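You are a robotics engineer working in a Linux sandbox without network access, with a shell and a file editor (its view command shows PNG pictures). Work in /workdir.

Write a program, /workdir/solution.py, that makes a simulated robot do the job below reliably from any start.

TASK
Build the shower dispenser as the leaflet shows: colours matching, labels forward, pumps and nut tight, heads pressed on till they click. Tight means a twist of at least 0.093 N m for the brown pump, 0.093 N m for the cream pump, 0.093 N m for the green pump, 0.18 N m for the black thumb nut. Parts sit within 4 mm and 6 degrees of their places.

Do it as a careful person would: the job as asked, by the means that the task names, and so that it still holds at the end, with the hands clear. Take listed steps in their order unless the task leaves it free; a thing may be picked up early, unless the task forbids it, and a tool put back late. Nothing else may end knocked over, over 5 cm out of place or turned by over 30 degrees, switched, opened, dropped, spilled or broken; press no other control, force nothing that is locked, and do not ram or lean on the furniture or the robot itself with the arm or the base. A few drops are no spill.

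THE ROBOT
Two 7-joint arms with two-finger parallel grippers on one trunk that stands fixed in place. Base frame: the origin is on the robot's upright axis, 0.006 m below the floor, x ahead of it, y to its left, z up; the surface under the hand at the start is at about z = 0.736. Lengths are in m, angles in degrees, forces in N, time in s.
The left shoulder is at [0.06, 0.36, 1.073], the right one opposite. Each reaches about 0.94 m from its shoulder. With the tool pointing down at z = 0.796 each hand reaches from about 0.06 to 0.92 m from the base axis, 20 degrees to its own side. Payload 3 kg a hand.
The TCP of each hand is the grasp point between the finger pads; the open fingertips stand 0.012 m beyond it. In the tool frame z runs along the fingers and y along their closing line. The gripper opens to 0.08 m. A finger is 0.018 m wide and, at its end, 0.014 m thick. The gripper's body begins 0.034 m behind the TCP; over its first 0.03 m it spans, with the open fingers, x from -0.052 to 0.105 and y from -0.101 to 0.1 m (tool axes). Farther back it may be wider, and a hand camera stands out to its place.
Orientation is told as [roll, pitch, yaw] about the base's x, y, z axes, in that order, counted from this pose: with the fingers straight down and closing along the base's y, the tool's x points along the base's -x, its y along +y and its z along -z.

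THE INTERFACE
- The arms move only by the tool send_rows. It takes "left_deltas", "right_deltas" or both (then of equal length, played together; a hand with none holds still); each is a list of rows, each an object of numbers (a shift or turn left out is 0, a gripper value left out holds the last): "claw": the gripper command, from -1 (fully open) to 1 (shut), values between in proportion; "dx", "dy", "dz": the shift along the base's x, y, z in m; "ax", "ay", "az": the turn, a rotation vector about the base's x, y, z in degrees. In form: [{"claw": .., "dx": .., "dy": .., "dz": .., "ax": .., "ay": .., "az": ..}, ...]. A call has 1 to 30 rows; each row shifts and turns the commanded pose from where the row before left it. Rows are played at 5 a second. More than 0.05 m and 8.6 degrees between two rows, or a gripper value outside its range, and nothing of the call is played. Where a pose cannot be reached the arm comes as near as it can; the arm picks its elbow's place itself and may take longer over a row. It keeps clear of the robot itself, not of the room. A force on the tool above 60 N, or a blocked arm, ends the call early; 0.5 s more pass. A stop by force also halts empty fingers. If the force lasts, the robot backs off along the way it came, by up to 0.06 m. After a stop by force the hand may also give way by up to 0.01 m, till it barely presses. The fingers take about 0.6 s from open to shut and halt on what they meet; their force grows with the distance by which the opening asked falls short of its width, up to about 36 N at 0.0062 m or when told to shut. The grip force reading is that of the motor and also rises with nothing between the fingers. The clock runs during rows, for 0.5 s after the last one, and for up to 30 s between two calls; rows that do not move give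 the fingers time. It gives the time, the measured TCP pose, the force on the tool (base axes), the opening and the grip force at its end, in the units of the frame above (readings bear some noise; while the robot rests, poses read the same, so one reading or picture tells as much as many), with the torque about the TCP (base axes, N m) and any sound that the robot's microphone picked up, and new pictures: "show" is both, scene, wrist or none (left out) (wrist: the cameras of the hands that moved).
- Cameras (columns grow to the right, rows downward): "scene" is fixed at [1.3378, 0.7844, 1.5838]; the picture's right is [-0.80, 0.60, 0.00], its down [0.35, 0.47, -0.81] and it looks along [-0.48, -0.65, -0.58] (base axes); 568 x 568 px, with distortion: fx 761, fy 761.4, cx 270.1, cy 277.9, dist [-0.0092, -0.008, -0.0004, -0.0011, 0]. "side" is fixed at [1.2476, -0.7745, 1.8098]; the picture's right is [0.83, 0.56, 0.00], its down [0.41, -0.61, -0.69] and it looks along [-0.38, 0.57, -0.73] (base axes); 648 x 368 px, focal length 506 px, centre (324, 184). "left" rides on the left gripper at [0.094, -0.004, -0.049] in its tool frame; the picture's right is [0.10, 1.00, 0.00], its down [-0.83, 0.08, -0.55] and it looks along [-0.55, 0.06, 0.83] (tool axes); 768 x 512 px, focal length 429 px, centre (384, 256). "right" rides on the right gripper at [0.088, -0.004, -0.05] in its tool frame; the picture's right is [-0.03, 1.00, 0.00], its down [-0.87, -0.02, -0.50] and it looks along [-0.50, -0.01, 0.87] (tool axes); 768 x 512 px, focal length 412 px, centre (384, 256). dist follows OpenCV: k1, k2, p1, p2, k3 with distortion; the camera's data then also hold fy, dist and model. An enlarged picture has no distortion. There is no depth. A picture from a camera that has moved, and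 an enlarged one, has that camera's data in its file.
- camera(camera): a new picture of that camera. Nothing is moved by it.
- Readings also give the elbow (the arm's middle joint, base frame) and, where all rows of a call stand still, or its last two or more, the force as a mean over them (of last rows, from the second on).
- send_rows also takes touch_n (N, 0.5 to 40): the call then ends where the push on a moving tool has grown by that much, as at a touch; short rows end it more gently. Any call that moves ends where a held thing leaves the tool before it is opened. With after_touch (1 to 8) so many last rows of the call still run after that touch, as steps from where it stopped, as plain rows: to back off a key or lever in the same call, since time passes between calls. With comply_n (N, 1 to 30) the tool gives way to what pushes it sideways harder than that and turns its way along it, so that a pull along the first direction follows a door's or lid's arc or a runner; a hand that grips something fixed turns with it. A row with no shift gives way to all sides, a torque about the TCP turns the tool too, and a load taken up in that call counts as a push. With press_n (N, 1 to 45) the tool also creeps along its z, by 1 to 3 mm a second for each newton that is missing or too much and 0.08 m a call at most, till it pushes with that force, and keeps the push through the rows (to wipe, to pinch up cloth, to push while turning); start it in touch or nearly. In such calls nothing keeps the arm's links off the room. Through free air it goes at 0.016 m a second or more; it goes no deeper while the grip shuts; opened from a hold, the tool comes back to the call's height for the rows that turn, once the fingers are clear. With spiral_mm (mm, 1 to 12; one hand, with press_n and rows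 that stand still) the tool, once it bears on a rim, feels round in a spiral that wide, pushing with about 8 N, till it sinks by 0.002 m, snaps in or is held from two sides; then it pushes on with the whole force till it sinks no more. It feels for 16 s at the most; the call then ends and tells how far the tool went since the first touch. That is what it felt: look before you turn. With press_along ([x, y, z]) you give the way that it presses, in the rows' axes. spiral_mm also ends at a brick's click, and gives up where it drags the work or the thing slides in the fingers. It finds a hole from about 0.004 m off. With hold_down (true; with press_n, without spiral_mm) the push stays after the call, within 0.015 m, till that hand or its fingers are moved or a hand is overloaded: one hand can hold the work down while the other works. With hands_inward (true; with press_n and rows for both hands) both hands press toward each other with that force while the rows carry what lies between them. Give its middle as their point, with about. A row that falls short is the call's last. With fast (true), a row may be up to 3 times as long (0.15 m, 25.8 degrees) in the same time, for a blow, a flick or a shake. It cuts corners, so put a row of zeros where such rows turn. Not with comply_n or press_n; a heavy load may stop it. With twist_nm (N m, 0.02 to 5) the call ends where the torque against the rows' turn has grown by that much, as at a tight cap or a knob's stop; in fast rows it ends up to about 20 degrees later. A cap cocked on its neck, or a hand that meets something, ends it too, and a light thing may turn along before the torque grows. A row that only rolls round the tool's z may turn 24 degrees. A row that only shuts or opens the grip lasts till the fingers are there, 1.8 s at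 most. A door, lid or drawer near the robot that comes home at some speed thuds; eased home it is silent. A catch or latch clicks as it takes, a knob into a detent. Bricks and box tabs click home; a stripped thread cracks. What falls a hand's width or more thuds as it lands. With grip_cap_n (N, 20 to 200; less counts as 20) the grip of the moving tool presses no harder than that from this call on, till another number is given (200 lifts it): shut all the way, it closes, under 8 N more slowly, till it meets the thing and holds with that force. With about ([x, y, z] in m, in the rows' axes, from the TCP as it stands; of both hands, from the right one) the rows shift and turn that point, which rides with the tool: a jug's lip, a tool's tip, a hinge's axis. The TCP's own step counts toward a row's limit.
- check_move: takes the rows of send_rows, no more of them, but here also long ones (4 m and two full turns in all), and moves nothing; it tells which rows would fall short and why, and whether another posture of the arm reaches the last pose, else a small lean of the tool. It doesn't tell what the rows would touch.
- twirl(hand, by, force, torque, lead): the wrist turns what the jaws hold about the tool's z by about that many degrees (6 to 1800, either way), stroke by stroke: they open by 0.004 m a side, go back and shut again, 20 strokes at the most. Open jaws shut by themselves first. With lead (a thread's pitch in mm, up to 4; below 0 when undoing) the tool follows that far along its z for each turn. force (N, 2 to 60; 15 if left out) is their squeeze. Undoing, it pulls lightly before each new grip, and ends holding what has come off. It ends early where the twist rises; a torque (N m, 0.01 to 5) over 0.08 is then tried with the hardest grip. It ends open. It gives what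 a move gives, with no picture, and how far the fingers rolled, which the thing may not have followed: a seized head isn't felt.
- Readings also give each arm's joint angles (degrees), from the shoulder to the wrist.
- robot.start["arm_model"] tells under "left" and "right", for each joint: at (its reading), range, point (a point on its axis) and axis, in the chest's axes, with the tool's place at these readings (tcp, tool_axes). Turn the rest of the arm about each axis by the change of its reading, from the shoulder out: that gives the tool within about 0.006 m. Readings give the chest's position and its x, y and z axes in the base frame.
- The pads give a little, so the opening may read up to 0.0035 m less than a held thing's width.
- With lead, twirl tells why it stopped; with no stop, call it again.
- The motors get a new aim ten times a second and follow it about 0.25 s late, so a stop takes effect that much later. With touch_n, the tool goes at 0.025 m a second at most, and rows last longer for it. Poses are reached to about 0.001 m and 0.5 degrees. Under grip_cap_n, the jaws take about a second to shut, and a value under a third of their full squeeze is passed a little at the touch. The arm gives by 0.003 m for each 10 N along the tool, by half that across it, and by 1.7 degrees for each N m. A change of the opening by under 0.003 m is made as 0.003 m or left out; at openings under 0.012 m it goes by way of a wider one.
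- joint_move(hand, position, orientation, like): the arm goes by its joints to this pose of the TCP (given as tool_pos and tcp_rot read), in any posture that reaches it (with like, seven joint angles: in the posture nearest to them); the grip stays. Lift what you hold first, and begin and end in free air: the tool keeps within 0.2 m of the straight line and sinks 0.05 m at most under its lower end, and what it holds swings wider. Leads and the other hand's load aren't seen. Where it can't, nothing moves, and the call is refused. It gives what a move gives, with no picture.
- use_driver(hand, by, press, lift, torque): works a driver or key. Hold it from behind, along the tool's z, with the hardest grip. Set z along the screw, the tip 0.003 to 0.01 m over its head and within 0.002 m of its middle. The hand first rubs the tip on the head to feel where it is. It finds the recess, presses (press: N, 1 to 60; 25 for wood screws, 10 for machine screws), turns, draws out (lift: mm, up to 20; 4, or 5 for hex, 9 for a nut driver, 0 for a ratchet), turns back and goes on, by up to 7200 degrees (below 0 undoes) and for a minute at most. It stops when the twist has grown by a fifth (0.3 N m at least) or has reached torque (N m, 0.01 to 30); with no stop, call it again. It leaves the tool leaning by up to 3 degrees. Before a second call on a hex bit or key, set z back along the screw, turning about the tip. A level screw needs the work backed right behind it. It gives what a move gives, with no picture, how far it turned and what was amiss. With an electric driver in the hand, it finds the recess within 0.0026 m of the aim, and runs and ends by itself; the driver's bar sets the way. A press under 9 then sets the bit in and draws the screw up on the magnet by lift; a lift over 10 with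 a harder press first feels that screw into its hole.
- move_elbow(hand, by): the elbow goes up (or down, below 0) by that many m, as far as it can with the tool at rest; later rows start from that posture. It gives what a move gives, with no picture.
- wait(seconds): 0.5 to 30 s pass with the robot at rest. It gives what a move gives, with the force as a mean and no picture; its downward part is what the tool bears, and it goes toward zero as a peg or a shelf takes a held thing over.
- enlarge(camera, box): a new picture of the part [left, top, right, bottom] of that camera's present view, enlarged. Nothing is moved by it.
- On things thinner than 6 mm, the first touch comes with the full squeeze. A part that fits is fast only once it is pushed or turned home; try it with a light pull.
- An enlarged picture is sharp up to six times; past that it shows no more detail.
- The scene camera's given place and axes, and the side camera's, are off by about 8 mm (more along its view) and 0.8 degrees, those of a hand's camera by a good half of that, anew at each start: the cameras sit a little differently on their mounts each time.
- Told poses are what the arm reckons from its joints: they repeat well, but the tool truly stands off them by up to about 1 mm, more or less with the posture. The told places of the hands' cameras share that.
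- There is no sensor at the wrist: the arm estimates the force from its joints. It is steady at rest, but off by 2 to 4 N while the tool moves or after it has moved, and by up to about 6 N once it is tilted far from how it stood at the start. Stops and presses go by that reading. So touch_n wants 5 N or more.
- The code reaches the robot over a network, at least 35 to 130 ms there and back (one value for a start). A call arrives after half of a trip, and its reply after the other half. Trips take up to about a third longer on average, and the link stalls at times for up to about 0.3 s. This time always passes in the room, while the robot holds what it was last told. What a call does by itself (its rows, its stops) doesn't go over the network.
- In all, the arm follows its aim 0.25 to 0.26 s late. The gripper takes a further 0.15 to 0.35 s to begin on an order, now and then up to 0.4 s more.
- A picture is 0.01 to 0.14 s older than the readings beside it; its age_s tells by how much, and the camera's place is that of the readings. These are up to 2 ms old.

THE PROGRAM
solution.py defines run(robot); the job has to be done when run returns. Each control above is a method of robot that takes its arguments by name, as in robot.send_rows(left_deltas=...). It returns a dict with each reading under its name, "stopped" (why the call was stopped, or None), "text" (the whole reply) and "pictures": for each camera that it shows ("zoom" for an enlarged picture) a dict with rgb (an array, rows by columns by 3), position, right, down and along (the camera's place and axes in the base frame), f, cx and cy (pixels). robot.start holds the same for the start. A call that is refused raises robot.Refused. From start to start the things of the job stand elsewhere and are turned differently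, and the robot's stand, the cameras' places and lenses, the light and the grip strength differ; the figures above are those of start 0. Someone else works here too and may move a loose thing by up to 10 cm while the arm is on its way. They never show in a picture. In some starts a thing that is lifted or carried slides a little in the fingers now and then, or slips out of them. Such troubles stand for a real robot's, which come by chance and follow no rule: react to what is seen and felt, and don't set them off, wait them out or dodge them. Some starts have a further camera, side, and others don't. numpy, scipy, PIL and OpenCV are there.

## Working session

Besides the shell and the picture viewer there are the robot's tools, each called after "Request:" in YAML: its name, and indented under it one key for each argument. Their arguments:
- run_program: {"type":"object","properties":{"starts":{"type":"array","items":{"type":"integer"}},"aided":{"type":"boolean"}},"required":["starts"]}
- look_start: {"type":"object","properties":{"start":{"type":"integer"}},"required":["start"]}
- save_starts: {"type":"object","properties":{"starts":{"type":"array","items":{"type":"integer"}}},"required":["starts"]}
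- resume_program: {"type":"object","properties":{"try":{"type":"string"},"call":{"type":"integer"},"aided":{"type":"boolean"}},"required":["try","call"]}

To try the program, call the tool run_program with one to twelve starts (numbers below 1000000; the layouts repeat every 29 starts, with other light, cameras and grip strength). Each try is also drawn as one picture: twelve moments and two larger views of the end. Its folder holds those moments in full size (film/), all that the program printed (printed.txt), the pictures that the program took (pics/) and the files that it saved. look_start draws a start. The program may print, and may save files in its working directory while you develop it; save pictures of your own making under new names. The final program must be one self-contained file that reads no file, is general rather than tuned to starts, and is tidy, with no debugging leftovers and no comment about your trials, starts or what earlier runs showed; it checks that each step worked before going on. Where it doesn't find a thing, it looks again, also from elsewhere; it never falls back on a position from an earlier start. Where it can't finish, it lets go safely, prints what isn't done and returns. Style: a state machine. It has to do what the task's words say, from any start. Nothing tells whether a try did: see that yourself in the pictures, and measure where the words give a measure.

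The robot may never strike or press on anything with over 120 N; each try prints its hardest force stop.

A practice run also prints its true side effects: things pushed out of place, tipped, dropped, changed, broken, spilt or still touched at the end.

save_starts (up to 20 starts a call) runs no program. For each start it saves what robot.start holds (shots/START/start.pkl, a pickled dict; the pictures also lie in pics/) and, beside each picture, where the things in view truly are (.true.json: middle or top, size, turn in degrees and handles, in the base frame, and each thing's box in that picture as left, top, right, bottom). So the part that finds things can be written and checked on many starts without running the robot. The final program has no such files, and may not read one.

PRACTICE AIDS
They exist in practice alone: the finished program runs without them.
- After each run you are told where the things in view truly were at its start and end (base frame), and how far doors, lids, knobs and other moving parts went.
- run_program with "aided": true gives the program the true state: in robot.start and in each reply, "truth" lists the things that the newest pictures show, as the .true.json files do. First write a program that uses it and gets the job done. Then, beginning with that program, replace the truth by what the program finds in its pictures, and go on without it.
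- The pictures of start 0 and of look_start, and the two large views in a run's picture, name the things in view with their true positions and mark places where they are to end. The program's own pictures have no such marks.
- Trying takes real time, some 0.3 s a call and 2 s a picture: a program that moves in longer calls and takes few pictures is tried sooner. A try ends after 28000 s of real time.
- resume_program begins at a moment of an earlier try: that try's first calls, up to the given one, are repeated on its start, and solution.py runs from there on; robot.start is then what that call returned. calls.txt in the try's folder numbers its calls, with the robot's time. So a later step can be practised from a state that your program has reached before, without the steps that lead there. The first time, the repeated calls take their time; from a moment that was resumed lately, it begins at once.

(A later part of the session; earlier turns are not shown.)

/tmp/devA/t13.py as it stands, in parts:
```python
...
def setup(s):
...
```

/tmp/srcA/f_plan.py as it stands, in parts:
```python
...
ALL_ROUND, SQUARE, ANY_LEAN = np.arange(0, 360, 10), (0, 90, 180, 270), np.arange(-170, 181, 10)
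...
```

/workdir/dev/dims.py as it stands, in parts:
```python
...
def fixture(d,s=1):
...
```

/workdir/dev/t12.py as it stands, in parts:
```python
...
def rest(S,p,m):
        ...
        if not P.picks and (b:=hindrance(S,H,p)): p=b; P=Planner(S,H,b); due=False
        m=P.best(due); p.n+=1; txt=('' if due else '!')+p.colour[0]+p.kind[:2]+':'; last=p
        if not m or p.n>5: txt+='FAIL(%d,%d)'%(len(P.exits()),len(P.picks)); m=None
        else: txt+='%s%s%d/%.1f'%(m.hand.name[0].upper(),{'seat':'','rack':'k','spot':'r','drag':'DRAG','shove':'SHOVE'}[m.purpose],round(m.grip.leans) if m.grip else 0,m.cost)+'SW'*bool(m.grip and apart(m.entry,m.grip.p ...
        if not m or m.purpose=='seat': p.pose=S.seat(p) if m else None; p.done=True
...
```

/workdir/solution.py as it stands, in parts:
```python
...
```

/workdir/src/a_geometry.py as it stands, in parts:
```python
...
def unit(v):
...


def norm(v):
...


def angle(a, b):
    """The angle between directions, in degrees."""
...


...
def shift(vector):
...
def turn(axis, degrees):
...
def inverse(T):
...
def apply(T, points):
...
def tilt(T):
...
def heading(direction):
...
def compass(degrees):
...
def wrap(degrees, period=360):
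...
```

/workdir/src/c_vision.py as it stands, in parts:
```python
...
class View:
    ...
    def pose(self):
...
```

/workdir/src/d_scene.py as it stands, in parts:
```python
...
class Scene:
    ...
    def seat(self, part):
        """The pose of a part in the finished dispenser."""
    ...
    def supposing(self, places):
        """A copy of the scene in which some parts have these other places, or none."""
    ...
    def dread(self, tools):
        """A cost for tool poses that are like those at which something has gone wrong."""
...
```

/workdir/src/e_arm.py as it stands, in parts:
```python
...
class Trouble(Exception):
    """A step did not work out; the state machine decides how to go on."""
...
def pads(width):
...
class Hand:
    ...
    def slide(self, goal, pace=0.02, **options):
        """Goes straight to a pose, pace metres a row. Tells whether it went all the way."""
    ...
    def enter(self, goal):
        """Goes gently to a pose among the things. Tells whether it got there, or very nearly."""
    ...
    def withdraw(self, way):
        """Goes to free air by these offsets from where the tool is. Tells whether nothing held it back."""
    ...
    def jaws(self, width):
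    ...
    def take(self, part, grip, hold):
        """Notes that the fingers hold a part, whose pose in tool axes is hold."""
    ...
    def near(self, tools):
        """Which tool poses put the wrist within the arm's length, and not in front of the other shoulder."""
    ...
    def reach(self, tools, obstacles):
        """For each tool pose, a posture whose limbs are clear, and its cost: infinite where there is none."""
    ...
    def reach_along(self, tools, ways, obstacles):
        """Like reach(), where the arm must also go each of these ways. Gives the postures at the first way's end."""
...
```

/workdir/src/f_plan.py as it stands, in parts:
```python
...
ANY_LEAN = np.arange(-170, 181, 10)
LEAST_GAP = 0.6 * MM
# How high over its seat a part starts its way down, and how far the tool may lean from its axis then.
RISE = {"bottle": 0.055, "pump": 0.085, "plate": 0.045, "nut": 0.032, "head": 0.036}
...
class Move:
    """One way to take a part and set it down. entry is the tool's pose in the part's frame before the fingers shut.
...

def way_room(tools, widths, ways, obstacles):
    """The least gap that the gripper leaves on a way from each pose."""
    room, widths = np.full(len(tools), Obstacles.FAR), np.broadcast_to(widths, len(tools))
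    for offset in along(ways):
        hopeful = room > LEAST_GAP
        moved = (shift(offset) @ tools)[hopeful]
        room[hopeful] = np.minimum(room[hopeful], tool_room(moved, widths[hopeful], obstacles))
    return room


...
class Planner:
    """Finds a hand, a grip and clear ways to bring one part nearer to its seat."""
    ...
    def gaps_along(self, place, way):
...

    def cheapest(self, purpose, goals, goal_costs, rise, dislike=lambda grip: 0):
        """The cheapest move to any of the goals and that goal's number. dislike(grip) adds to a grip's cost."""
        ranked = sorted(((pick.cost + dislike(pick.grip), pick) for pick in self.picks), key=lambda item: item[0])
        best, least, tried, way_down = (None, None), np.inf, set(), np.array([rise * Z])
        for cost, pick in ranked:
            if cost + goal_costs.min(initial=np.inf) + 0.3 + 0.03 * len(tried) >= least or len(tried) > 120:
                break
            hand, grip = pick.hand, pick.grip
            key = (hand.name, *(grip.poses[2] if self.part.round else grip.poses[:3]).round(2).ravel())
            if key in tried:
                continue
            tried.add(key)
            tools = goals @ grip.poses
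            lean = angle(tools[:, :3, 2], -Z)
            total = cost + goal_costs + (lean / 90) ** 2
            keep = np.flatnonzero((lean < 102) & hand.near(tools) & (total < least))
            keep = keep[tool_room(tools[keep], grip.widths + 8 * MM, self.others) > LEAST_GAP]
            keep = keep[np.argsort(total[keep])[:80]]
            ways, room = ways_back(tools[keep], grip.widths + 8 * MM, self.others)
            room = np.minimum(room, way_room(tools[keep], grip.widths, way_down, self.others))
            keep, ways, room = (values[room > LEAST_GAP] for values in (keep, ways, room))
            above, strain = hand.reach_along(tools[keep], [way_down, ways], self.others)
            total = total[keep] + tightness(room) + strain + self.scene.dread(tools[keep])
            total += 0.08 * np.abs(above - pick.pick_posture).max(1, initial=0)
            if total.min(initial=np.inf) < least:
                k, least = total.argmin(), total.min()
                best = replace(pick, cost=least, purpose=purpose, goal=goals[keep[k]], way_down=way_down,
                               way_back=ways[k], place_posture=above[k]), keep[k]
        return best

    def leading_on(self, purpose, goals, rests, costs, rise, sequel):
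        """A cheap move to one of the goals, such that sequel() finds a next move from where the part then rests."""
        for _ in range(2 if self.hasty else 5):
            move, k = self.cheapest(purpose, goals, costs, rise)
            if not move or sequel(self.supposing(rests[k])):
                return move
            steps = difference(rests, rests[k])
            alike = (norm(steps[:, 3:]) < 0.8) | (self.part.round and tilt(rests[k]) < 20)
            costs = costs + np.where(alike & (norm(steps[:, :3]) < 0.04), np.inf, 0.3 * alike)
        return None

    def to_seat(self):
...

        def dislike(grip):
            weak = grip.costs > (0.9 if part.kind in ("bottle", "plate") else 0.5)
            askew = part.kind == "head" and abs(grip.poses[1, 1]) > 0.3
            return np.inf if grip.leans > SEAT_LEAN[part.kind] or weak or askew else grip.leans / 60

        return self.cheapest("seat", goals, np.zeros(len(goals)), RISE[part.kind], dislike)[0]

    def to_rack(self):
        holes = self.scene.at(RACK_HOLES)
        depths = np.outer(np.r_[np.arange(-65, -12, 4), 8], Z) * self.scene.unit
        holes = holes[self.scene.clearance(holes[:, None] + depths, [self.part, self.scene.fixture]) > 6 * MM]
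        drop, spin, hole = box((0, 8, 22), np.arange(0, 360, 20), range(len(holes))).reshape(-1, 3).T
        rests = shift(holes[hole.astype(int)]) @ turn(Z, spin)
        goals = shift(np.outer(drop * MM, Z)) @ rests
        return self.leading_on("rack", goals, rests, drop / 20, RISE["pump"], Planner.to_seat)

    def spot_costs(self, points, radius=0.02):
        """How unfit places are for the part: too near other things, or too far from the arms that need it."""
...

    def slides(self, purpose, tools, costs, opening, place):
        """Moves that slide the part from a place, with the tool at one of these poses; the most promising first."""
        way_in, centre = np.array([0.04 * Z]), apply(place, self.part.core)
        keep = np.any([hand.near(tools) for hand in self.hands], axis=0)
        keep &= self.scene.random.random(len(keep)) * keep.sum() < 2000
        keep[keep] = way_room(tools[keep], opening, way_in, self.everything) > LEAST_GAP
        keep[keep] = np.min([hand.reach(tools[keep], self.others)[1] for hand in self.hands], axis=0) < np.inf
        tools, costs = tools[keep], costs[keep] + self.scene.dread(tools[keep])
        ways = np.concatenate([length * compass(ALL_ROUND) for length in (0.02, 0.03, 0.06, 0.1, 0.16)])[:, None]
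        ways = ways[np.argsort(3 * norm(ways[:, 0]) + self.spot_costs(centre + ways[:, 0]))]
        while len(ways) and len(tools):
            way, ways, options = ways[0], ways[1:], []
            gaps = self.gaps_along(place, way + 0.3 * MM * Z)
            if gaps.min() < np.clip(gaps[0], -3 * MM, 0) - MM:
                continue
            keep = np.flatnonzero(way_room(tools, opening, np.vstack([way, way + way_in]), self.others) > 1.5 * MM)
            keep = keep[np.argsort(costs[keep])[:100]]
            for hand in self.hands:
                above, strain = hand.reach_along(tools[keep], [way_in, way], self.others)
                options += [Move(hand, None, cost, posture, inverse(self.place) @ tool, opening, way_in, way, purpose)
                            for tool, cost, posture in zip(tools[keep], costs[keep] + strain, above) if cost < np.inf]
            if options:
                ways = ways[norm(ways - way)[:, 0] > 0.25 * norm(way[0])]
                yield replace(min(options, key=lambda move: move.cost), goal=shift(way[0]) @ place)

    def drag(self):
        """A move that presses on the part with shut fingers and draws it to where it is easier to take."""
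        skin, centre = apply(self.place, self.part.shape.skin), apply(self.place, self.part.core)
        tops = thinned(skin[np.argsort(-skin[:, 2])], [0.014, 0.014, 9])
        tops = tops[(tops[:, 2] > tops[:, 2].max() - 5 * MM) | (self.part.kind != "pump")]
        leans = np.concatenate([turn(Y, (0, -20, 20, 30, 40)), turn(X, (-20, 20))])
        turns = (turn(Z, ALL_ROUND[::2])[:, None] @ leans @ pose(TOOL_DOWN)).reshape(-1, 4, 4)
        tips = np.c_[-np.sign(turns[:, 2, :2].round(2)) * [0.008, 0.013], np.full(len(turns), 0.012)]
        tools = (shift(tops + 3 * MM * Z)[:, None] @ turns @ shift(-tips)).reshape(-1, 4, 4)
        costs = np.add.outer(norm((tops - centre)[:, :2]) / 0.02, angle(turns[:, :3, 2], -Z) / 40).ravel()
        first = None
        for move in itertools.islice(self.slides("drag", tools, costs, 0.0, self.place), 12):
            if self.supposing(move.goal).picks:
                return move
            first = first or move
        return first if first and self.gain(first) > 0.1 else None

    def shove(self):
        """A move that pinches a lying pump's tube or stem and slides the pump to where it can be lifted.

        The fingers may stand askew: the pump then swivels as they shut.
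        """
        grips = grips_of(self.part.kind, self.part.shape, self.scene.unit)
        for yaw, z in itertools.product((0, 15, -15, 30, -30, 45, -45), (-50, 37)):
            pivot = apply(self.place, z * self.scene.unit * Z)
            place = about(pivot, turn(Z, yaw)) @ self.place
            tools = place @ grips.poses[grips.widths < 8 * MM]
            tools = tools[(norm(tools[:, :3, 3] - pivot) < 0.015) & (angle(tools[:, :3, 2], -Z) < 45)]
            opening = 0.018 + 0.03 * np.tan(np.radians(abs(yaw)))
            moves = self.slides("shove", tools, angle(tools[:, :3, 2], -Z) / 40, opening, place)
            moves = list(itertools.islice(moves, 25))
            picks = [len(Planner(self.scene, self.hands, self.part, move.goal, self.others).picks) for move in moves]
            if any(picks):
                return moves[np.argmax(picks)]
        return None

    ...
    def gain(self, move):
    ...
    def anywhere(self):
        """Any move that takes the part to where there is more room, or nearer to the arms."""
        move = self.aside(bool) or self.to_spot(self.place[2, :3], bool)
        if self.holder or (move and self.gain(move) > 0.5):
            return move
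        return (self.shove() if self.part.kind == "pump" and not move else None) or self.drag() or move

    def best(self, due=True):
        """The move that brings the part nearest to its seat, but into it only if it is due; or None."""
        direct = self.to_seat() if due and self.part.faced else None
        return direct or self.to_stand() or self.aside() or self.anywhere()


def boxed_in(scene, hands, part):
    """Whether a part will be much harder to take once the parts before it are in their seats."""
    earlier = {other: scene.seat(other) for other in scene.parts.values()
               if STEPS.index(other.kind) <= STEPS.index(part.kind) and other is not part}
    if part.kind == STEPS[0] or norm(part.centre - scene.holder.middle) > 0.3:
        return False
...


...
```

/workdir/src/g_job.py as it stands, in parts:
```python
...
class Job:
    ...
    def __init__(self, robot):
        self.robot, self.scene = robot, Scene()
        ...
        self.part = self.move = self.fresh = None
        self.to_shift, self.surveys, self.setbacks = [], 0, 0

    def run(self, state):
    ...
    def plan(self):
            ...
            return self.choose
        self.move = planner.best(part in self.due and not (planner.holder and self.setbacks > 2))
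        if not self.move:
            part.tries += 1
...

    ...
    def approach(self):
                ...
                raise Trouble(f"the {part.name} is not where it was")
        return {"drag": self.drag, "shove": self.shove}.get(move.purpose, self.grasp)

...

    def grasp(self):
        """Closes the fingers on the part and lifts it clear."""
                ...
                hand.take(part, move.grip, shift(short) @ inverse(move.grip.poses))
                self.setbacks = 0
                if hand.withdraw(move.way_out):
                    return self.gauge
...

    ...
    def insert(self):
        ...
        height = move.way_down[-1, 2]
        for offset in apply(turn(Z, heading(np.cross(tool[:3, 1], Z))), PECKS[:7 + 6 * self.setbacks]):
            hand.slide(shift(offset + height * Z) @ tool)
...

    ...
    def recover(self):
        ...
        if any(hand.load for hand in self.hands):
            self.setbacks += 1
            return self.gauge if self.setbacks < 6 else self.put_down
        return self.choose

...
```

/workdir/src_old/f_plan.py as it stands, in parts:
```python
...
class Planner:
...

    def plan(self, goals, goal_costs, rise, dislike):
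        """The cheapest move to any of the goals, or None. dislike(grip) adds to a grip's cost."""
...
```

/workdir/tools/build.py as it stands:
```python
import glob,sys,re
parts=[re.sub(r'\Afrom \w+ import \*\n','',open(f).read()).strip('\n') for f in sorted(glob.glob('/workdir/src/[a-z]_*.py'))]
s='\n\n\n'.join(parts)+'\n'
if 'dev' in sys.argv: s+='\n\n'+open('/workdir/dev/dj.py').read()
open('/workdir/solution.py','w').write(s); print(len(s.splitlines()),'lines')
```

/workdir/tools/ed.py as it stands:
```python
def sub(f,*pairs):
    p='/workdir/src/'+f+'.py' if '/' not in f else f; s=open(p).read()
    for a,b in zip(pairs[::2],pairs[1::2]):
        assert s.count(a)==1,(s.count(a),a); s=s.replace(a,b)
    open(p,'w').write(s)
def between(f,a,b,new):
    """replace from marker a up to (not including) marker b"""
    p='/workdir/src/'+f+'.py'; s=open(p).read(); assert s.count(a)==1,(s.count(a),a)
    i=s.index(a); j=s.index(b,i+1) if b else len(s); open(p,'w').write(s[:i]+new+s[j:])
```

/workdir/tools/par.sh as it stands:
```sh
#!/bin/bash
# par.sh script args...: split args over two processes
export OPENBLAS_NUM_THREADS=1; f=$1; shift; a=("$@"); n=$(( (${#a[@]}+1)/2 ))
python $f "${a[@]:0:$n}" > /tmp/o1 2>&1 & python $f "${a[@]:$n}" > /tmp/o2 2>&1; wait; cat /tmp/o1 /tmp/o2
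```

View /workdir/v/a.png

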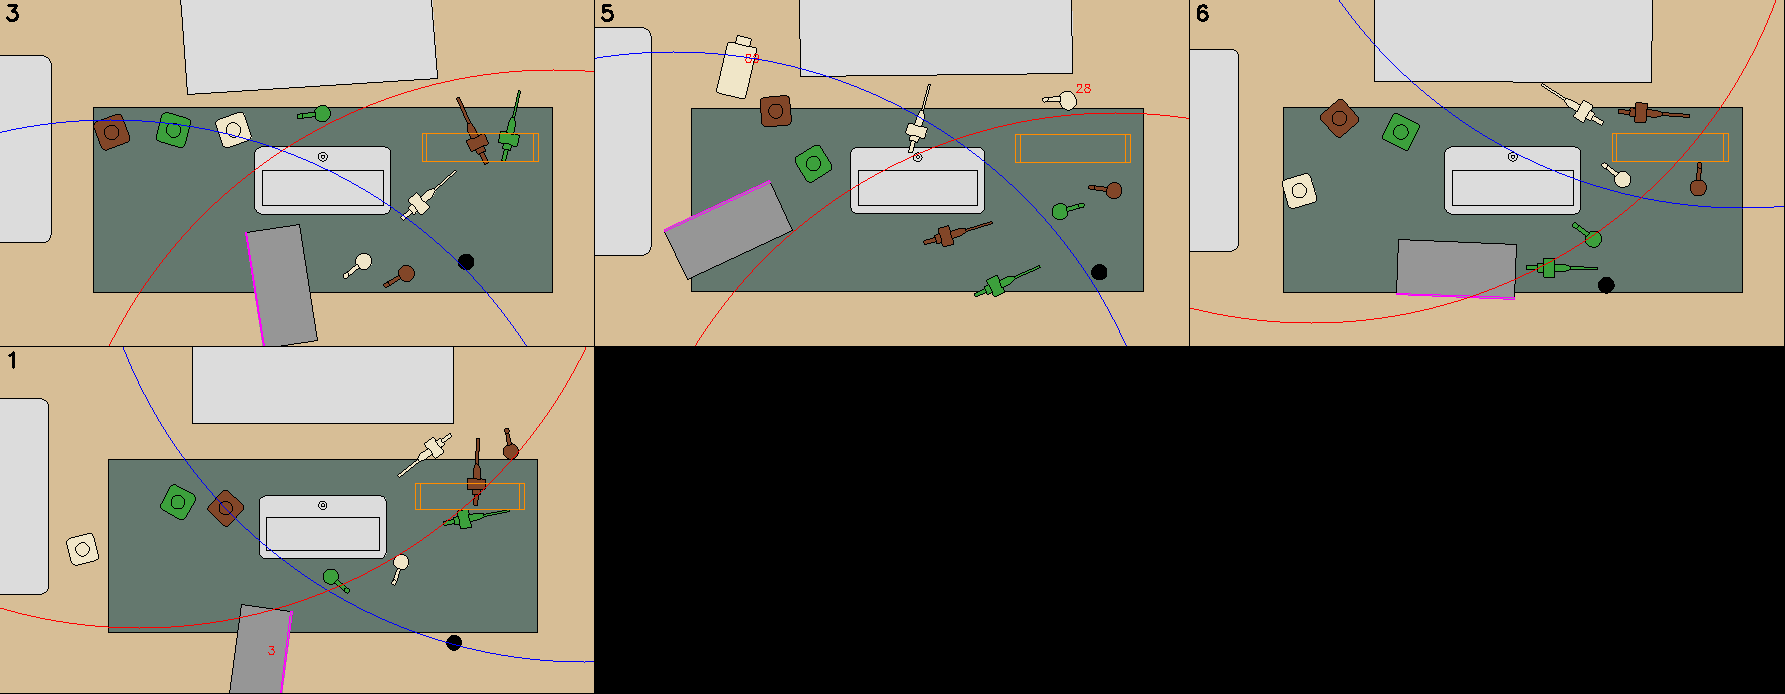

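```bash
cd /workdir; rm -rf src_old; cp -r src src_old; cd tools; cat > /tmp/e2.py <<'E'
from ed import *
between('f_plan','    def slides(self','    def shove(self','''    def slides(self, purpose, tools, costs, opening, place, bearings=np.nan):
        """Moves that slide the part from a place, with the tool at one of these poses; the most promising first.
        A pose with a bearing serves only for that direction."""
        way_in, centre = np.array([0.04 * Z]), apply(place, self.part.core)
        able = np.any([hand.near(tools) for hand in self.hands], axis=0)
        able[able] = way_room(tools[able], opening, way_in, self.everything) > LEAST_GAP
        able[able] = np.min([hand.reach(tools[able], self.others)[1] for hand in self.hands], axis=0) < np.inf
        costs = costs + self.scene.dread(tools)
        ways = np.concatenate([length * compass(ALL_ROUND) for length in (0.02, 0.03, 0.06, 0.1, 0.16)])[:, None]
        ways = ways[np.argsort(3 * norm(ways[:, 0]) + self.spot_costs(centre + ways[:, 0]))]
        while len(ways):
            way, ways, options = ways[0], ways[1:], []
            keep = np.flatnonzero(able & ~(np.abs(wrap(bearings - heading(way[0]))) > 5))
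            if not len(keep):
                continue
            gaps = self.gaps_along(place, way + 0.3 * MM * Z)
            if gaps.min() < np.clip(gaps[0], -3 * MM, 0) - MM:
                continue
            keep = keep[way_room(tools[keep], opening, np.vstack([way, way + way_in]), self.others) > 1.5 * MM]
            keep = keep[np.argsort(costs[keep])[:100]]
            for hand in self.hands:
                above, strain = hand.reach_along(tools[keep], [way_in, way], self.others)
                options += [Move(hand, None, cost, posture, inverse(self.place) @ tool, opening, way_in, way, purpose)
                            for tool, cost, posture in zip(tools[keep], costs[keep] + strain, above) if cost < np.inf]
            if options:
                ways = ways[norm(ways - way)[:, 0] > 0.25 * norm(way[0])]
                yield replace(min(options, key=lambda move: move.cost), goal=shift(way[0]) @ place)

    def rake(self):
        """A move that sets the fingertips down behind the part and pushes it to where it is easier to take."""
        skin, centre = apply(self.place, self.part.shape.skin), apply(self.place, self.part.core)
        bearings, sides, found = ALL_ROUND, [0], []
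        if self.part.kind == "plate":
            bearings, sides = bearings[np.abs(compass(bearings) @ self.place[:3, 0]) < 0.4], (0, -0.035, 0.035)
        for bearing, side, depth in itertools.product(bearings, sides, (0.007, 0.011, 0.02)):
            lane = shift(centre) @ turn(Z, bearing) @ shift(side * Y)
            ahead = apply(inverse(lane), skin)
            ahead = ahead[np.abs(ahead[:, 1]) < 0.02]
            level = min(ahead[:, 2].max(), ahead[:, 2].min() + 0.03) - depth
            tools = lane @ shift([ahead[ahead[:, 2] > level, 0].min() - 3 * MM, 0, level]) @ rakes(depth)
            found.append((tools, angle(tools[:, :3, 2], -Z) / 60 + 30 * abs(side) + 0.007 / depth, [bearing] * len(tools)))
        tools, costs, bearings = map(np.concatenate, zip(*found))
        moves = list(itertools.islice(self.slides("rake", tools, costs, RAKE_OPENING, self.place, bearings), 10))
        costs = [0.5 * move.cost + self.supposing(move.goal).pick_cost for move in moves]
        if np.isfinite(costs).any():
            return moves[np.argmin(costs)]
        return moves[0] if moves and self.gain(moves[0]) > 0.1 else None

''')
sub('f_plan','''def way_room(''','''@cache
def rakes(depth):
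    """Tool poses for pushing along x: the lowest so many metres of the fingers are just behind and above the origin."""
    leans = np.concatenate([turn(Y, np.arange(-48, 49, 12)), turn(X, (-24, -12, 12, 24))])
    turns = (turn(Z, SQUARE)[:, None] @ leans @ pose(TOOL_DOWN)).reshape(-1, 4, 4)
    fingers = np.vstack(pads(RAKE_OPENING))
    x, y, z = np.moveaxis(apply(turns, fingers[:, :3]) + np.outer(fingers[:, 3], X - Z), -1, 0)
    low = z < z.min(1, keepdims=True) + depth
    return shift(-np.c_[x.max(1, where=low, initial=-1), y.mean(1, where=low), z.min(1)]) @ turns


def way_room(''',
'LEAST_GAP = 0.6 * MM\n','LEAST_GAP, RAKE_OPENING = 0.6 * MM, 8 * MM\n',
'or self.drag() or move','or self.rake() or move',
'''    def leading_on(self, purpose, goals, rests, costs, rise, sequel):''','''    def leading_on(self, purpose, goals, rests, costs, rise, sequel, dislike=lambda grip: 0):''',
'self.cheapest(purpose, goals, costs, rise)','self.cheapest(purpose, goals, costs, rise, dislike)',
'goal_costs, rise, dislike=lambda grip: 0):','goal_costs, rise, dislike):',
'''        return self.leading_on("rack", goals, rests, drop / 20, RISE["pump"], Planner.to_seat)
''','''
        def dislike(grip):
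            out_of_sight = apply(inverse(grip.poses), self.part.core)[0] < -0.015
            return 2.0 * out_of_sight

        return self.leading_on("rack", goals, rests, drop / 20, RISE["pump"], Planner.to_seat, dislike)
''')
between('f_plan','    def best(self','\n\ndef boxed_in','''    def best(self, barred=()):
        """The move that brings the part nearest to its seat, leaving out some purposes; or None."""
        ways = {"seat": self.to_seat, "rack": self.to_stand, "aside": self.aside, "anywhere": self.anywhere}
        return next(filter(None, (way() for purpose, way in ways.items() if purpose not in barred)), None)
''')
between('g_job','    def drag(self','    def grasp(self','''    def shove(self):
        """Slides a part that cannot be lifted along the board, between the fingers or ahead of them."""
        part, move, hand = self.part, self.move, self.move.hand
        tool, part.handled = part.pose @ move.entry, True
        self.scene.mishaps.append(tool)
        if not hand.enter(tool):
            raise Trouble(f"the hand met something on its way to the {part.name}")
        if move.purpose == "shove":
            hand.jaws(0)
        hand.slide(shift(move.way_out[-1]) @ tool, 0.005, touch_n=8)
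        part.pose = move.goal
        if move.purpose == "shove":
            hand.jaws(0.018)
        hand.withdraw(np.vstack([0 * Z, move.way_in]) - 3 * MM * unit(move.way_out))
        return self.inspect

''')
sub('g_job','''        return {"drag": self.drag, "shove": self.shove}.get(move.purpose, self.grasp)''','''        return self.grasp if move.grip else self.shove''',
'''        self.move = planner.best(part in self.due and not (planner.holder and self.setbacks > 2))
''','''        barred = [purpose for purpose in self.setbacks if planner.holder and self.setbacks.count(purpose) > 1]
        self.move = planner.best(barred if part in self.due and part.faced else barred + ["seat"])
''',
'self.to_shift, self.surveys, self.setbacks = [], 0, 0','self.to_shift, self.setbacks, self.surveys = [], [], 0',
'self.setbacks = 0\n','self.setbacks = []\n',
'PECKS[:7 + 6 * self.setbacks]','PECKS if self.setbacks else PECKS[:7]',
'''            self.setbacks += 1
            return self.gauge if self.setbacks < 6 else self.put_down''','''            self.setbacks.append(self.move and self.move.purpose)
            return self.gauge if self.move and len(self.setbacks) < 7 else self.put_down''')
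sub('/workdir/dev/t12.py',"P.best(due)","P.best([] if due else ['seat'])","'drag':'DRAG'","'rake':'RAKE%d@%d'%(norm(m.way_out[-1])/MM,angle((P.place@m.entry)[:3,2],-Z))+'_'")
E
PYTHONPATH=. python /tmp/e2.py; cd ../dev; cat t13.py; cat > t45.py <<'E'
# plan one part in several layouts: t45.py LAYOUT:kind:colour ...
from t12 import *
for a in sys.argv[1:]:
    s,kind,col=a.split(':'); S,H=setup(int(s)); p=S.parts[kind,col]; p.faced=True; o=[]
    if kind in('plate','nut'):
        for q in S.parts.values():
            if STEPS.index(q.kind)<STEPS.index(kind): q.pose=S.seat(q); q.done=True
    o.append('r '+str([round(float(norm((p.centre-h.chain.points[0])[:2])),3) for h in H]))
    for n in range(4):
        t=time.time(); P=Planner(S,H,p); m=P.best()
        if not m: o.append('FAIL %ds'%(time.time()-t)); break
        o.append('%s %s lean %d cost %.1f way %s %ds'%(m.purpose,m.hand.name,angle((P.place@m.entry)[:3,2],-Z),m.cost,(m.way_out[-1]/MM).round(),time.time()-t)+(' at %s'%(m.entry[:3,3]/MM).round() if not m.grip else ''))
        if m.purpose=='seat': break
        p.pose=rest(S,p,m)
    print(a,*o,sep='\n   ',flush=True)
E
../tools/par.sh t45.py 4:plate:steel 7:plate:steel 10:plate:steel 3:head:green 11:plate:steel 14:plate:steel 28:plate:steel 5:head:cream 6:nut:black
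```

```text
from top import *
from f_plan import *
class Rb: pass
def setup(s):
    S,st=scene_of(s); rb=Rb(); rb.start=st; H=[Hand(rb,h,S) for h in HANDS]; H[0].other,H[1].other=H[::-1]
    return S,H
if __name__=='__main__':
  for a in sys.argv[1:]:
    s,c,k,*late=a.split(','); S,H=setup(int(s)); p=S.parts[k,c]
    if late:
        for q in S.parts.values():
            if STEPS.index(q.kind)<=STEPS.index(k) and q is not p: q.pose=S.seat(q)
    P=Planner(S,H,p); p.pose=P.place
    G=grips_of(p.kind,p.shape,S.unit); O=S.obstacles([p]); o=[len(G.costs)]
    G=G[angle((p.pose@G.poses)[:,:3,2],-Z)<72]; o.append(len(G.costs))
    r=tool_room(p.pose@G.poses,G.widths+5*MM,O); G=G[r>LEAST_GAP]; o.append(len(G.costs))
    w,r=ways_back(p.pose@G.poses,G.widths+5*MM,S.obstacles()); G=G[r>LEAST_GAP]; o.append(len(G.costs))
    T=p.pose@G.poses; o.append(sorted(set(angle(T[:,:3,2],-Z).round(-1).tolist())))
    for h in H: o.append((int(h.near(T).sum()),int(h.chain.postures_for(T)[1].sum()) if len(T) else 0,int(np.isfinite(h.reach(T,O)[1]).sum())))
    print(a,p.centre.round(3),o,'exits',len(P.exits()),(P.exits()[0][-1]/MM).round(),'picks',len(P.picks),sorted({round(m.grip.leans) for m in P.picks}))
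4:plate:steel
   r [1.015, 0.849]
   rake right lean 11 cost 1.1 way [-98. -17.   0.] 6s at [ -1. -10.  18.]
   seat right lean 20 cost 2.8 way [ 0.  0. 60.] 2s
7:plate:steel
   r [0.977, 0.841]
   FAIL 4s
10:plate:steel
   r [0.937, 0.768]
   rake right lean 24 cost 1.2 way [-123. -103.    0.] 7s at [ 20. -48.  23.]
   seat right lean 0 cost 0.8 way [ 0.  0. 60.] 1s
3:head:green
   r [0.88, 0.818]
   rake right lean 24 cost 1.8 way [-23. -19.   0.] 6s at [-29. -26.  31.]
   seat right lean 2 cost 2.0 way [ 0.  0. 60.] 1s
11:plate:steel
   r [1.03, 0.777]
   rake right lean 23 cost 1.2 way [-158.   28.    0.] 6s at [ -5. -37.  20.]
   seat right lean 1 cost 0.8 way [ 0.  0. 60.] 2s
14:plate:steel
   r [0.917, 0.874]
   rake right lean 23 cost 2.6 way [-19. -23.   0.] 7s at [ 9. -6. 25.]
   rake right lean 23 cost 1.4 way [-19. -23.   0.] 6s at [ 5.  2. 25.]
   seat right lean 4 cost 1.7 way [ 0.  0. 60.] 1s
28:plate:steel
   r [0.98, 0.795]
   rake right lean 23 cost 1.6 way [-13. -15.   0.] 5s at [ 20. -38.  21.]
   FAIL 5s
5:head:cream
   r [0.962, 0.823]
   FAIL 2s
6:nut:black
   r [0.949, 0.878]
   FAIL 5s
```

```bash
cd /workdir/dev; OPENBLAS_NUM_THREADS=1 python top.py 7 28 14
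```

```text
(no output)
```

View /workdir/v/a.png

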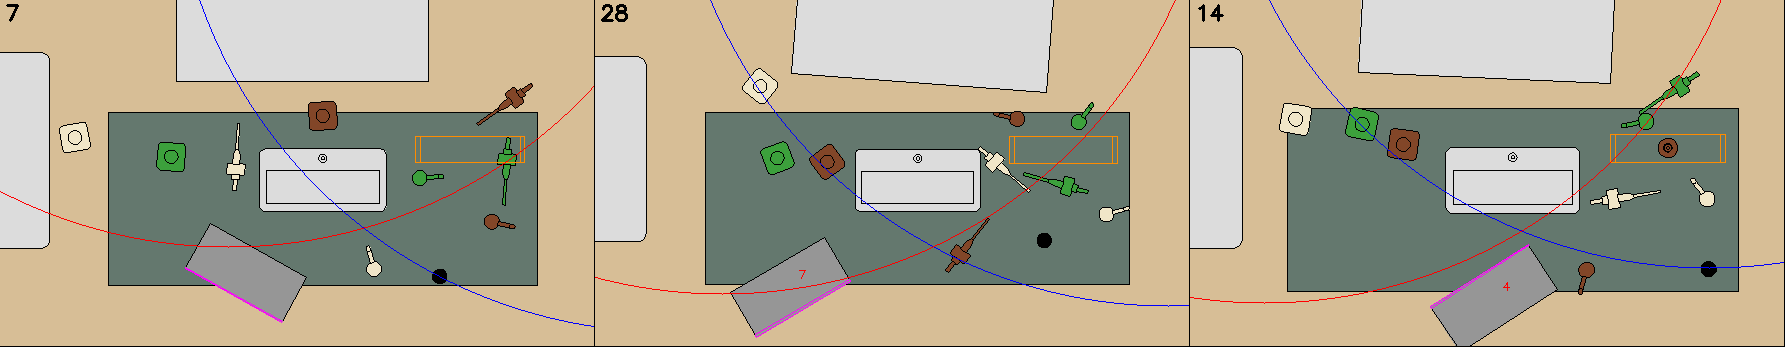

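```bash
cd /workdir/tools; cat > /tmp/e3.py <<'E'
from ed import *
between('f_plan','    def rake(self','        costs = [0.5 * move.cost','''    def rake(self):
        """A move that sets the fingertips down behind the part and pushes it to where it is easier to take."""
        skin, centre = apply(self.place, self.part.shape.skin), apply(self.place, self.part.core)
        place, bearings, anchors, found = self.place, ALL_ROUND, [centre], []
        if self.part.kind == "plate":
            bearings = bearings[np.abs(compass(bearings) @ place[:3, 0]) < 0.4]
            anchors = apply(place, box(np.arange(-68, 69, 17), [LIP_Y], [0]) * self.scene.unit)
            if tilt(place) > 1:
                place = shift(np.r_[place[:2, 3], self.scene.fixture.pose[2, 3]]) @ turn(Z, heading(place[:3, 0]))
        for bearing, anchor, depth in itertools.product(bearings, anchors, (0.007, 0.011, 0.02)):
            lane = shift(anchor) @ turn(Z, bearing)
            ahead, askew = apply(inverse(lane), skin), abs(apply(inverse(lane), centre)[1])
            ahead = ahead[np.abs(ahead[:, 1]) < 0.02]
            level = min(ahead[:, 2].max(), ahead[:, 2].min() + 0.03) - depth
            tools = lane @ shift([ahead[ahead[:, 2] > level, 0].min() - 3 * MM, 0, level]) @ rakes(depth)
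            found.append((tools, angle(tools[:, :3, 2], -Z) / 60 + 30 * askew + 0.007 / depth, [bearing] * len(tools)))
        tools, costs, bearings = map(np.concatenate, zip(*found))
        moves = list(itertools.islice(self.slides("rake", tools, costs, RAKE_OPENING, place, bearings), 10))
''')
E
PYTHONPATH=. python /tmp/e3.py; cd ../dev; ../tools/par.sh t45.py 7:plate:steel 14:plate:steel 28:plate:steel 4:plate:steel; OPENBLAS_NUM_THREADS=1 python t13.py 5,cream,head 6,black,nut
```

```text
7:plate:steel
   r [0.977, 0.841]
   rake right lean 35 cost 4.4 way [-56.  21.   0.] 6s at [-68. -33.  23.]
   seat right lean 20 cost 1.9 way [ 0.  0. 60.] 3s
14:plate:steel
   r [0.917, 0.874]
   rake right lean 23 cost 4.2 way [-39. -46.   0.] 8s at [-30.   2.  29.]
   seat right lean 0 cost 1.3 way [ 0.  0. 60.] 2s
28:plate:steel
   r [0.98, 0.795]
   rake right lean 24 cost 1.9 way [-123. -103.    0.] 8s at [  3. -35.  25.]
   seat right lean 0 cost 0.9 way [ 0.  0. 60.] 1s
4:plate:steel
   r [1.015, 0.849]
   rake right lean 11 cost 1.1 way [-98. -17.   0.] 9s at [  0. -10.  18.]
   seat right lean 20 cost 2.8 way [ 0.  0. 60.] 2s
5,cream,head [ 0.861 -0.172  0.748] [9284, 3900, 8, 8, [20.0, 30.0], (0, 0, 0), (0, 0, 0)] exits 12 [ 0.  0. 60.] picks 0 []
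6,black,nut [ 0.895 -0.09   0.744] [5940, 2852, 1164, 1162, [0.0, 10.0, 20.0, 30.0, 40.0, 50.0, 60.0], (1, 0, 0), (89, 28, 0)] exits 12 [ 0.  0. 60.] picks 0 []
```

```bash
cd /workdir; python tools/build.py dev; cat LIMIT; ls STOP; df -h /workdir | tail -1; du -sh runs
```

```text
2557 lines
10
/dev/vda        252G  4.1G   78G   5% /
2.2G	runsls: cannot access 'STOP': No such file or directory
```

Request:
run_program:
  starts: [3,7,14,28]
  aided: true

```text
start 3: the program ran to its end; ended at 1490 s after 562 calls; force stops 0; side effects: none; picture: runs/030_start3/film.png
truly, at the start (base frame, m): brown dispenser bottle middle [0.834, 0.268, 0.781], turned 104.0 degrees; cream dispenser bottle middle [0.815, 0.073, 0.781], turned -78.0 degrees; green dispenser bottle middle [0.826, 0.169, 0.781], turned 68.0 degrees; lock plate middle [0.556, 0.025, 0.74], turned -178.0 degrees; brown pump middle [0.77, -0.309, 0.748], turned 17.0 degrees; cream pump middle [0.675, -0.227, 0.748], turned -54.0 degrees; green pump middle [0.77, -0.372, 0.748], turned -19.0 degrees; black thumb nut middle [0.562, -0.275, 0.74], turned 37.0 degrees; brown pump head middle [0.549, -0.164, 0.742], turned -157.0 degrees; cream pump head middle [0.573, -0.099, 0.742], turned -148.0 degrees; green pump head middle [0.825, -0.058, 0.742], turned 180.0 degrees
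truly, at the end (base frame, m): brown dispenser bottle middle [0.714, 0.004, 0.789], turned -98.0 degrees; cream dispenser bottle middle [0.707, -0.06, 0.789], turned -98.0 degrees; green dispenser bottle middle [0.698, -0.126, 0.789], turned -97.0 degrees; lock plate middle [0.727, -0.063, 0.852], turned -97.0 degrees; brown pump middle [0.714, 0.004, 0.813], turned 175.0 degrees; cream pump middle [0.707, -0.06, 0.813], turned 98.0 degrees; green pump middle [0.698, -0.126, 0.813], turned 116.0 degrees; black thumb nut middle [0.756, -0.067, 0.854], turned 174.0 degrees; brown pump head middle [0.7, 0.006, 0.871], turned -97.0 degrees; cream pump head middle [0.693, -0.059, 0.871], turned -97.0 degrees; green pump head middle [0.684, -0.124, 0.871], turned -97.0 degrees
The dispenser is built.
END t=1490 real 1898

start 7: the program ran to its end; ended at 1762 s after 702 calls; force stops 0; side effects: none; picture: runs/030_start7/film.png
truly, at the start (base frame, m): brown dispenser bottle middle [0.608, -0.099, 0.775], turned -77.0 degrees; cream dispenser bottle middle [0.718, -0.485, 0.767], turned 111.0 degrees; green dispenser bottle middle [0.719, -0.326, 0.775], turned 97.0 degrees; lock plate middle [0.881, -0.173, 0.737], turned 72.0 degrees; brown pump middle [0.534, 0.186, 0.734], turned -131.0 degrees; cream pump middle [0.7, -0.223, 0.743], turned -93.0 degrees; green pump middle [0.64, 0.208, 0.743], turned -72.0 degrees; black thumb nut middle [0.826, 0.135, 0.737], turned -83.0 degrees; brown pump head middle [0.724, 0.214, 0.739], turned 178.0 degrees; cream pump head middle [0.823, 0.023, 0.739], turned -63.0 degrees; green pump head middle [0.673, 0.086, 0.739], turned -166.0 degrees; shower dispenser leaflet middle [0.471, -0.159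, 0.849], turned 101.0 degrees; dispenser holder middle [0.71, -0.079, 0.789], turned 101.0 degrees; dispenser work board middle [0.739, -0.074, 0.76], turned 101.0 degrees
truly, at the end (base frame, m): brown dispenser bottle middle [0.732, -0.137, 0.782], turned 99.0 degrees; cream dispenser bottle middle [0.723, -0.077, 0.782], turned 101.0 degrees; green dispenser bottle middle [0.711, -0.017, 0.782], turned 100.0 degrees; lock plate middle [0.705, -0.08, 0.842], turned 100.0 degrees; brown pump middle [0.732, -0.137, 0.805], turned -104.0 degrees; cream pump middle [0.723, -0.077, 0.805], turned -154.0 degrees; green pump middle [0.711, -0.017, 0.805], turned 114.0 degrees; black thumb nut middle [0.676, -0.085, 0.844], turned -122.0 degrees; brown pump head middle [0.745, -0.135, 0.86], turned 101.0 degrees; cream pump head middle [0.735, -0.074, 0.86], turned 103.0 degrees; green pump head middle [0.724, -0.014, 0.86], turned 101.0 degrees
Trouble: the green head is not where it was
The dispenser is built.
END t=1762 real 2149

start 14: the program ran to its end; ended at 1183 s after 544 calls; force stops 0; side effects: shower set nut on the floor; picture: runs/030_start14/film.png
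truly, at the start (base frame, m): brown dispenser bottle middle [0.619, -0.179, 0.778], turned -100.0 degrees; cream dispenser bottle middle [0.564, -0.349, 0.778], turned -104.0 degrees; green dispenser bottle middle [0.581, -0.243, 0.778], turned 163.0 degrees; lock plate middle [0.878, -0.053, 0.737], turned -62.0 degrees; brown pump middle [0.658, 0.246, 0.791], turned -121.0 degrees; cream pump middle [0.732, 0.171, 0.746], turned 137.0 degrees; green pump middle [0.57, 0.255, 0.735], turned -153.0 degrees; black thumb nut middle [0.858, 0.296, 0.738], turned 139.0 degrees; brown pump head middle [0.857, 0.094, 0.74], turned 70.0 degrees; cream pump head middle [0.733, 0.295, 0.74], turned -57.0 degrees; green pump head middle [0.614, 0.199, 0.74], turned 7.0 degrees; dispenser holder middle [0.69, -0.008, 0.793], turned 85.0 degrees; shower dispenser leaflet middle [0.433, -0.029, 0.849], turned 83.0 degrees; dispenser work board middle [0.722, -0.01, 0.762], turned 85.0 degrees
truly, at the end (base frame, m): brown dispenser bottle middle [0.697, -0.074, 0.786], turned 84.0 degrees; cream dispenser bottle middle [0.703, -0.01, 0.786], turned 85.0 degrees; green dispenser bottle middle [0.708, 0.056, 0.786], turned 85.0 degrees; lock plate middle [0.684, -0.007, 0.848], turned 86.0 degrees; brown pump middle [0.697, -0.074, 0.81], turned -47.0 degrees; cream pump middle [0.703, -0.01, 0.81], turned 96.0 degrees; green pump middle [0.708, 0.056, 0.81], turned 6.0 degrees; black thumb nut middle [0.16, -0.3, 0.003], turned 10.0 degrees; brown pump head middle [0.857, 0.094, 0.74], turned 70.0 degrees; cream pump head middle [0.733, 0.295, 0.74], turned -57.0 degrees
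Trouble: the black nut slipped out of the fingers
Not done: black nut, brown head, cream head, green head
END t=1183 real 1359

start 28: the program ran to its end; ended at 1592 s after 643 calls; force stops 0; side effects: none; picture: runs/030_start28/film.png
truly, at the start (base frame, m): brown dispenser bottle middle [0.641, -0.174, 0.786], turned -52.0 degrees; cream dispenser bottle middle [0.523, -0.285, 0.777], turned 54.0 degrees; green dispenser bottle middle [0.638, -0.255, 0.786], turned -67.0 degrees; lock plate middle [0.845, -0.228, 0.748], turned 122.0 degrees; brown pump middle [0.769, 0.056, 0.755], turned 144.0 degrees; cream pump middle [0.646, 0.111, 0.755], turned 50.0 degrees; green pump middle [0.665, 0.196, 0.755], turned -104.0 degrees; black thumb nut middle [0.758, 0.179, 0.748], turned 142.0 degrees; brown pump head middle [0.56, 0.117, 0.75], turned -11.0 degrees; cream pump head middle [0.709, 0.29, 0.75], turned -162.0 degrees; green pump head middle [0.555, 0.237, 0.75], turned -126.0 degrees; dispenser holder middle [0.667, -0.027, 0.8], turned 92.0 degrees; shower dispenser leaflet middle [0.419, -0.026, 0.862], turned 87.0 degrees; dispenser work board middle [0.696, -0.026, 0.77], turned 92.0 degrees; blue pyjama top middle [0.642, -0.586, 0.768], its own corners (two of the hem, then the upper outer ends) [[0.635, -0.507, 0.738], [0.645, -0.579, 0.737], [0.545, -0.638, 0.737], [0.717, -0.529, 0.737]], the middle of its top edge [0.621, -0.671, 0.741], 21% lying open
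truly, at the end (base frame, m): brown dispenser bottle middle [0.678, -0.088, 0.793], turned 91.0 degrees; cream dispenser bottle middle [0.677, -0.027, 0.793], turned 91.0 degrees; green dispenser bottle middle [0.676, 0.034, 0.793], turned 91.0 degrees; lock plate middle [0.659, -0.029, 0.852], turned 91.0 degrees; brown pump middle [0.678, -0.088, 0.816], turned -177.0 degrees; cream pump middle [0.677, -0.027, 0.816], turned 108.0 degrees; green pump middle [0.676, 0.034, 0.816], turned 147.0 degrees; black thumb nut middle [0.631, -0.028, 0.854], turned -12.0 degrees; brown pump head middle [0.691, -0.088, 0.869], turned 91.0 degrees; cream pump head middle [0.69, -0.027, 0.869], turned 91.0 degrees; green pump head middle [0.689, 0.034, 0.869], turned 91.0 degrees
Trouble: the steel plate slipped out of the fingers
Trouble: the steel plate slipped out of the fingers
Trouble: the cream head slipped out of the fingers
The dispenser is built.
END t=1592 real 1980
```

```bash
cd /workdir; python tools/lg.py 030_start14 -q | tail -32; python tools/lg.py 030_start14 -v | grep -B22 -A3 'nut slipped'
```

```text
91 INSER cpu misfit 303.5 -2.0 0.3 False pecks 1
96 PLAN cpu seat left lean 0 w 31.1 cost 0.7 [ 0. 0. 18.]
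102 INSER cpu misfit 0.2 6.2 0.1 False pecks 1
104 SCREW cpu misfit 1.1 1.7 0.0 cpu 0
111 PLAN spl seat right lean 5 w 2.1 cost 1.6 [ 31. -22. 18.]
117 INSER spl misfit 0.7 4.0 0.7 False pecks 1
122 PLAN spl seat right lean 0 w 2.1 cost 0.8 [-31. -22. 18.]
128 INSER spl misfit 0.4 0.7 0.0 False pecks 1
135 PLAN bnu spot left lean 20 w 24.3 cost 2.2 [-1. 1. 18.]
139 #370 l joint   z 1.1334 F [1.9, -0.9, -1.8] w 0.0 g 29.1 STOP stopped: the held thing left the tool | heard: thud
139 Trouble: the black nut slipped out of the fingers
142 #371 l joint   z 0.9487 F [0.5, 0.6, -1.3] w 0.0 g 28.7  | heard: thud
142 SEARC bnu tilt 24.0/90 err [267.4 95.6 872.3] yaw 34.9 cpu 1
145 INSPE bnu LOST[0.16, -0.3, 0.003]
147 SEARC bnu tilt 121.0/90 err [130.4 101.9 737.8] yaw -11.5 cpu 2
148 INSPE bnu LOST[0.16, -0.3, 0.003]
150 SEARC bnu tilt 23.7/90 err [ 90.2 -354.4 727.7] yaw 26.4 cpu 2
151 INSPE bnu LOST[0.16, -0.3, 0.003]
153 SEARC bnu tilt 89.0/90 err [960.7 -32.3 730.9] yaw 171.1 cpu 8
154 INSPE bnu LOST[0.16, -0.3, 0.003]
156 SEARC bnu tilt 90.0/90 err [126. 556.9 730. ] yaw -10.7 cpu 10
157 INSPE bnu LOST[0.16, -0.3, 0.003]
159 SEARC bnu tilt 97.4/90 err [955.6 -2. 735.2] yaw 111.9 cpu 9
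160 INSPE bnu LOST[0.16, -0.3, 0.003]
162 SEARC bnu tilt 39.9/90 err [ 939.9 -171.7 727.9] yaw 93.4 cpu 2
163 INSPE bnu LOST[0.16, -0.3, 0.003]
165 SEARC bnu tilt 115.1/90 err [577.7 286.8 740. ] yaw 71.4 cpu 4
172 INSPE bnu LOST[0.16, -0.3, 0.003]
174 SEARC bnu tilt 75.8/90 err [519.3 192. 737.5] yaw 168.6 cpu 2
175 INSPE bnu LOST[0.16, -0.3, 0.003]
178 Not done: black nut, brown head, cream head, green head
178 END t=1183 real 1359
124 #333 r [0.3, -0.0, 10.0] {touch_n: 15} z 0.8692 F [-1.4, -0.3, -1.2] w 2.5 g 41.6  |
124 #334 r [1.0, -0.1, 35.0] {touch_n: 15} z 0.9043 F [-2.0, -0.6, -0.5] w 2.5 g 40.6  |
125 GAUGE spl tilt 1.5/2 err [-0.1 -0.6 0.9] yaw -0.1 misfit 2.1 45.6 1.5 hold [-0.2 -0.6 0.1 1.4 0. 0.2]
127 AIM spl tilt 0.1/0 err [-0.4 -0.1 0.8] yaw -0.1 misfit 1.1 43.0 0.5 mate [-0.4 0.3] hold [-0. -0.1 -0.1 1.2 0.1 0.2]
128 #344 r [0.6, 0.0, -0.3]  z 0.9036 F [-1.1, -0.9, 0.2] w 2.5 g 40.7  |
128 #345 r [0.0, 0.0, -49.0] {touch_n: 6} z 0.8589 F [-2.0, -0.9, 1.7] w 2.5 g 40.5 STOP row 17: touch |
128 INSER spl misfit 0.4 0.7 0.0 False pecks 1
129 #346 r  {w: 10.1} z 0.8589 F [-1.7, -1.0, 1.8] w 10.4 g 0.0  |
129 #347 r [-0.0, 0.0, 50.0] {touch_n: 15} z 0.9092 F [-1.8, -0.4, 1.4] w 10.4 g 0.1  |
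130 INSPE spl tilt 0.6/0 err [0.5 0.1 0.2] yaw -0.4 misfit 0.9 0.7 0.6
131 JUDGE spl DONE
133 INSPE bnu tilt 0.0/0 err [ 1.2 -1.5 0.4] yaw -114.9
135 PLAN bnu spot left lean 20 w 24.3 cost 2.2 [-1. 1. 18.]
136 #359 l  {w: 36.3} z 0.8671 F [2.9, 0.2, 0.7] w 36.3 g 0.1  |
136 #362 l  {w: 36.3} z 0.7962 F [2.0, 1.3, -0.1] w 36.3 g 0.0  |
136 APPRO bnu tilt 0.0/0 err [ 0.5 -1.1 0.4] yaw -115.2 cpu 0
137 #364 l [15.7, -4.2, -47.0] {touch_n: 7} z 0.7495 F [3.7, 0.2, -1.6] w 36.3 g 0.2  |
137 #365 l  {w: 0.0} z 0.7492 F [3.2, 0.4, -2.0] w 23.0 g 41.0  |
137 #366 l [0.0, 0.0, 10.0] {touch_n: 15} z 0.7593 F [4.2, 0.7, -3.0] w 23.0 g 41.3  |
137 #367 l [0.0, 0.0, 50.0] {touch_n: 15} z 0.8097 F [2.2, 0.2, -2.7] w 23.0 g 41.5  |
138 GAUGE bnu tilt 3.2/0 err [-0.2 -0.5 2. ] yaw -115.9 hold [-1.4 0.2 -1.4 -0.3 -3.4 0.7]
139 #370 l joint   z 1.1334 F [1.9, -0.9, -1.8] w 0.0 g 29.1 STOP stopped: the held thing left the tool | heard: thud
139 Trouble: the black nut slipped out of the fingers
142 #371 l joint   z 0.9487 F [0.5, 0.6, -1.3] w 0.0 g 28.7  | heard: thud
142 SEARC bnu tilt 24.0/90 err [267.4 95.6 872.3] yaw 34.9 cpu 1
143 INSPE bnu tilt 118.7/90 err [120.2 2.6 737.6] yaw 110.4
```

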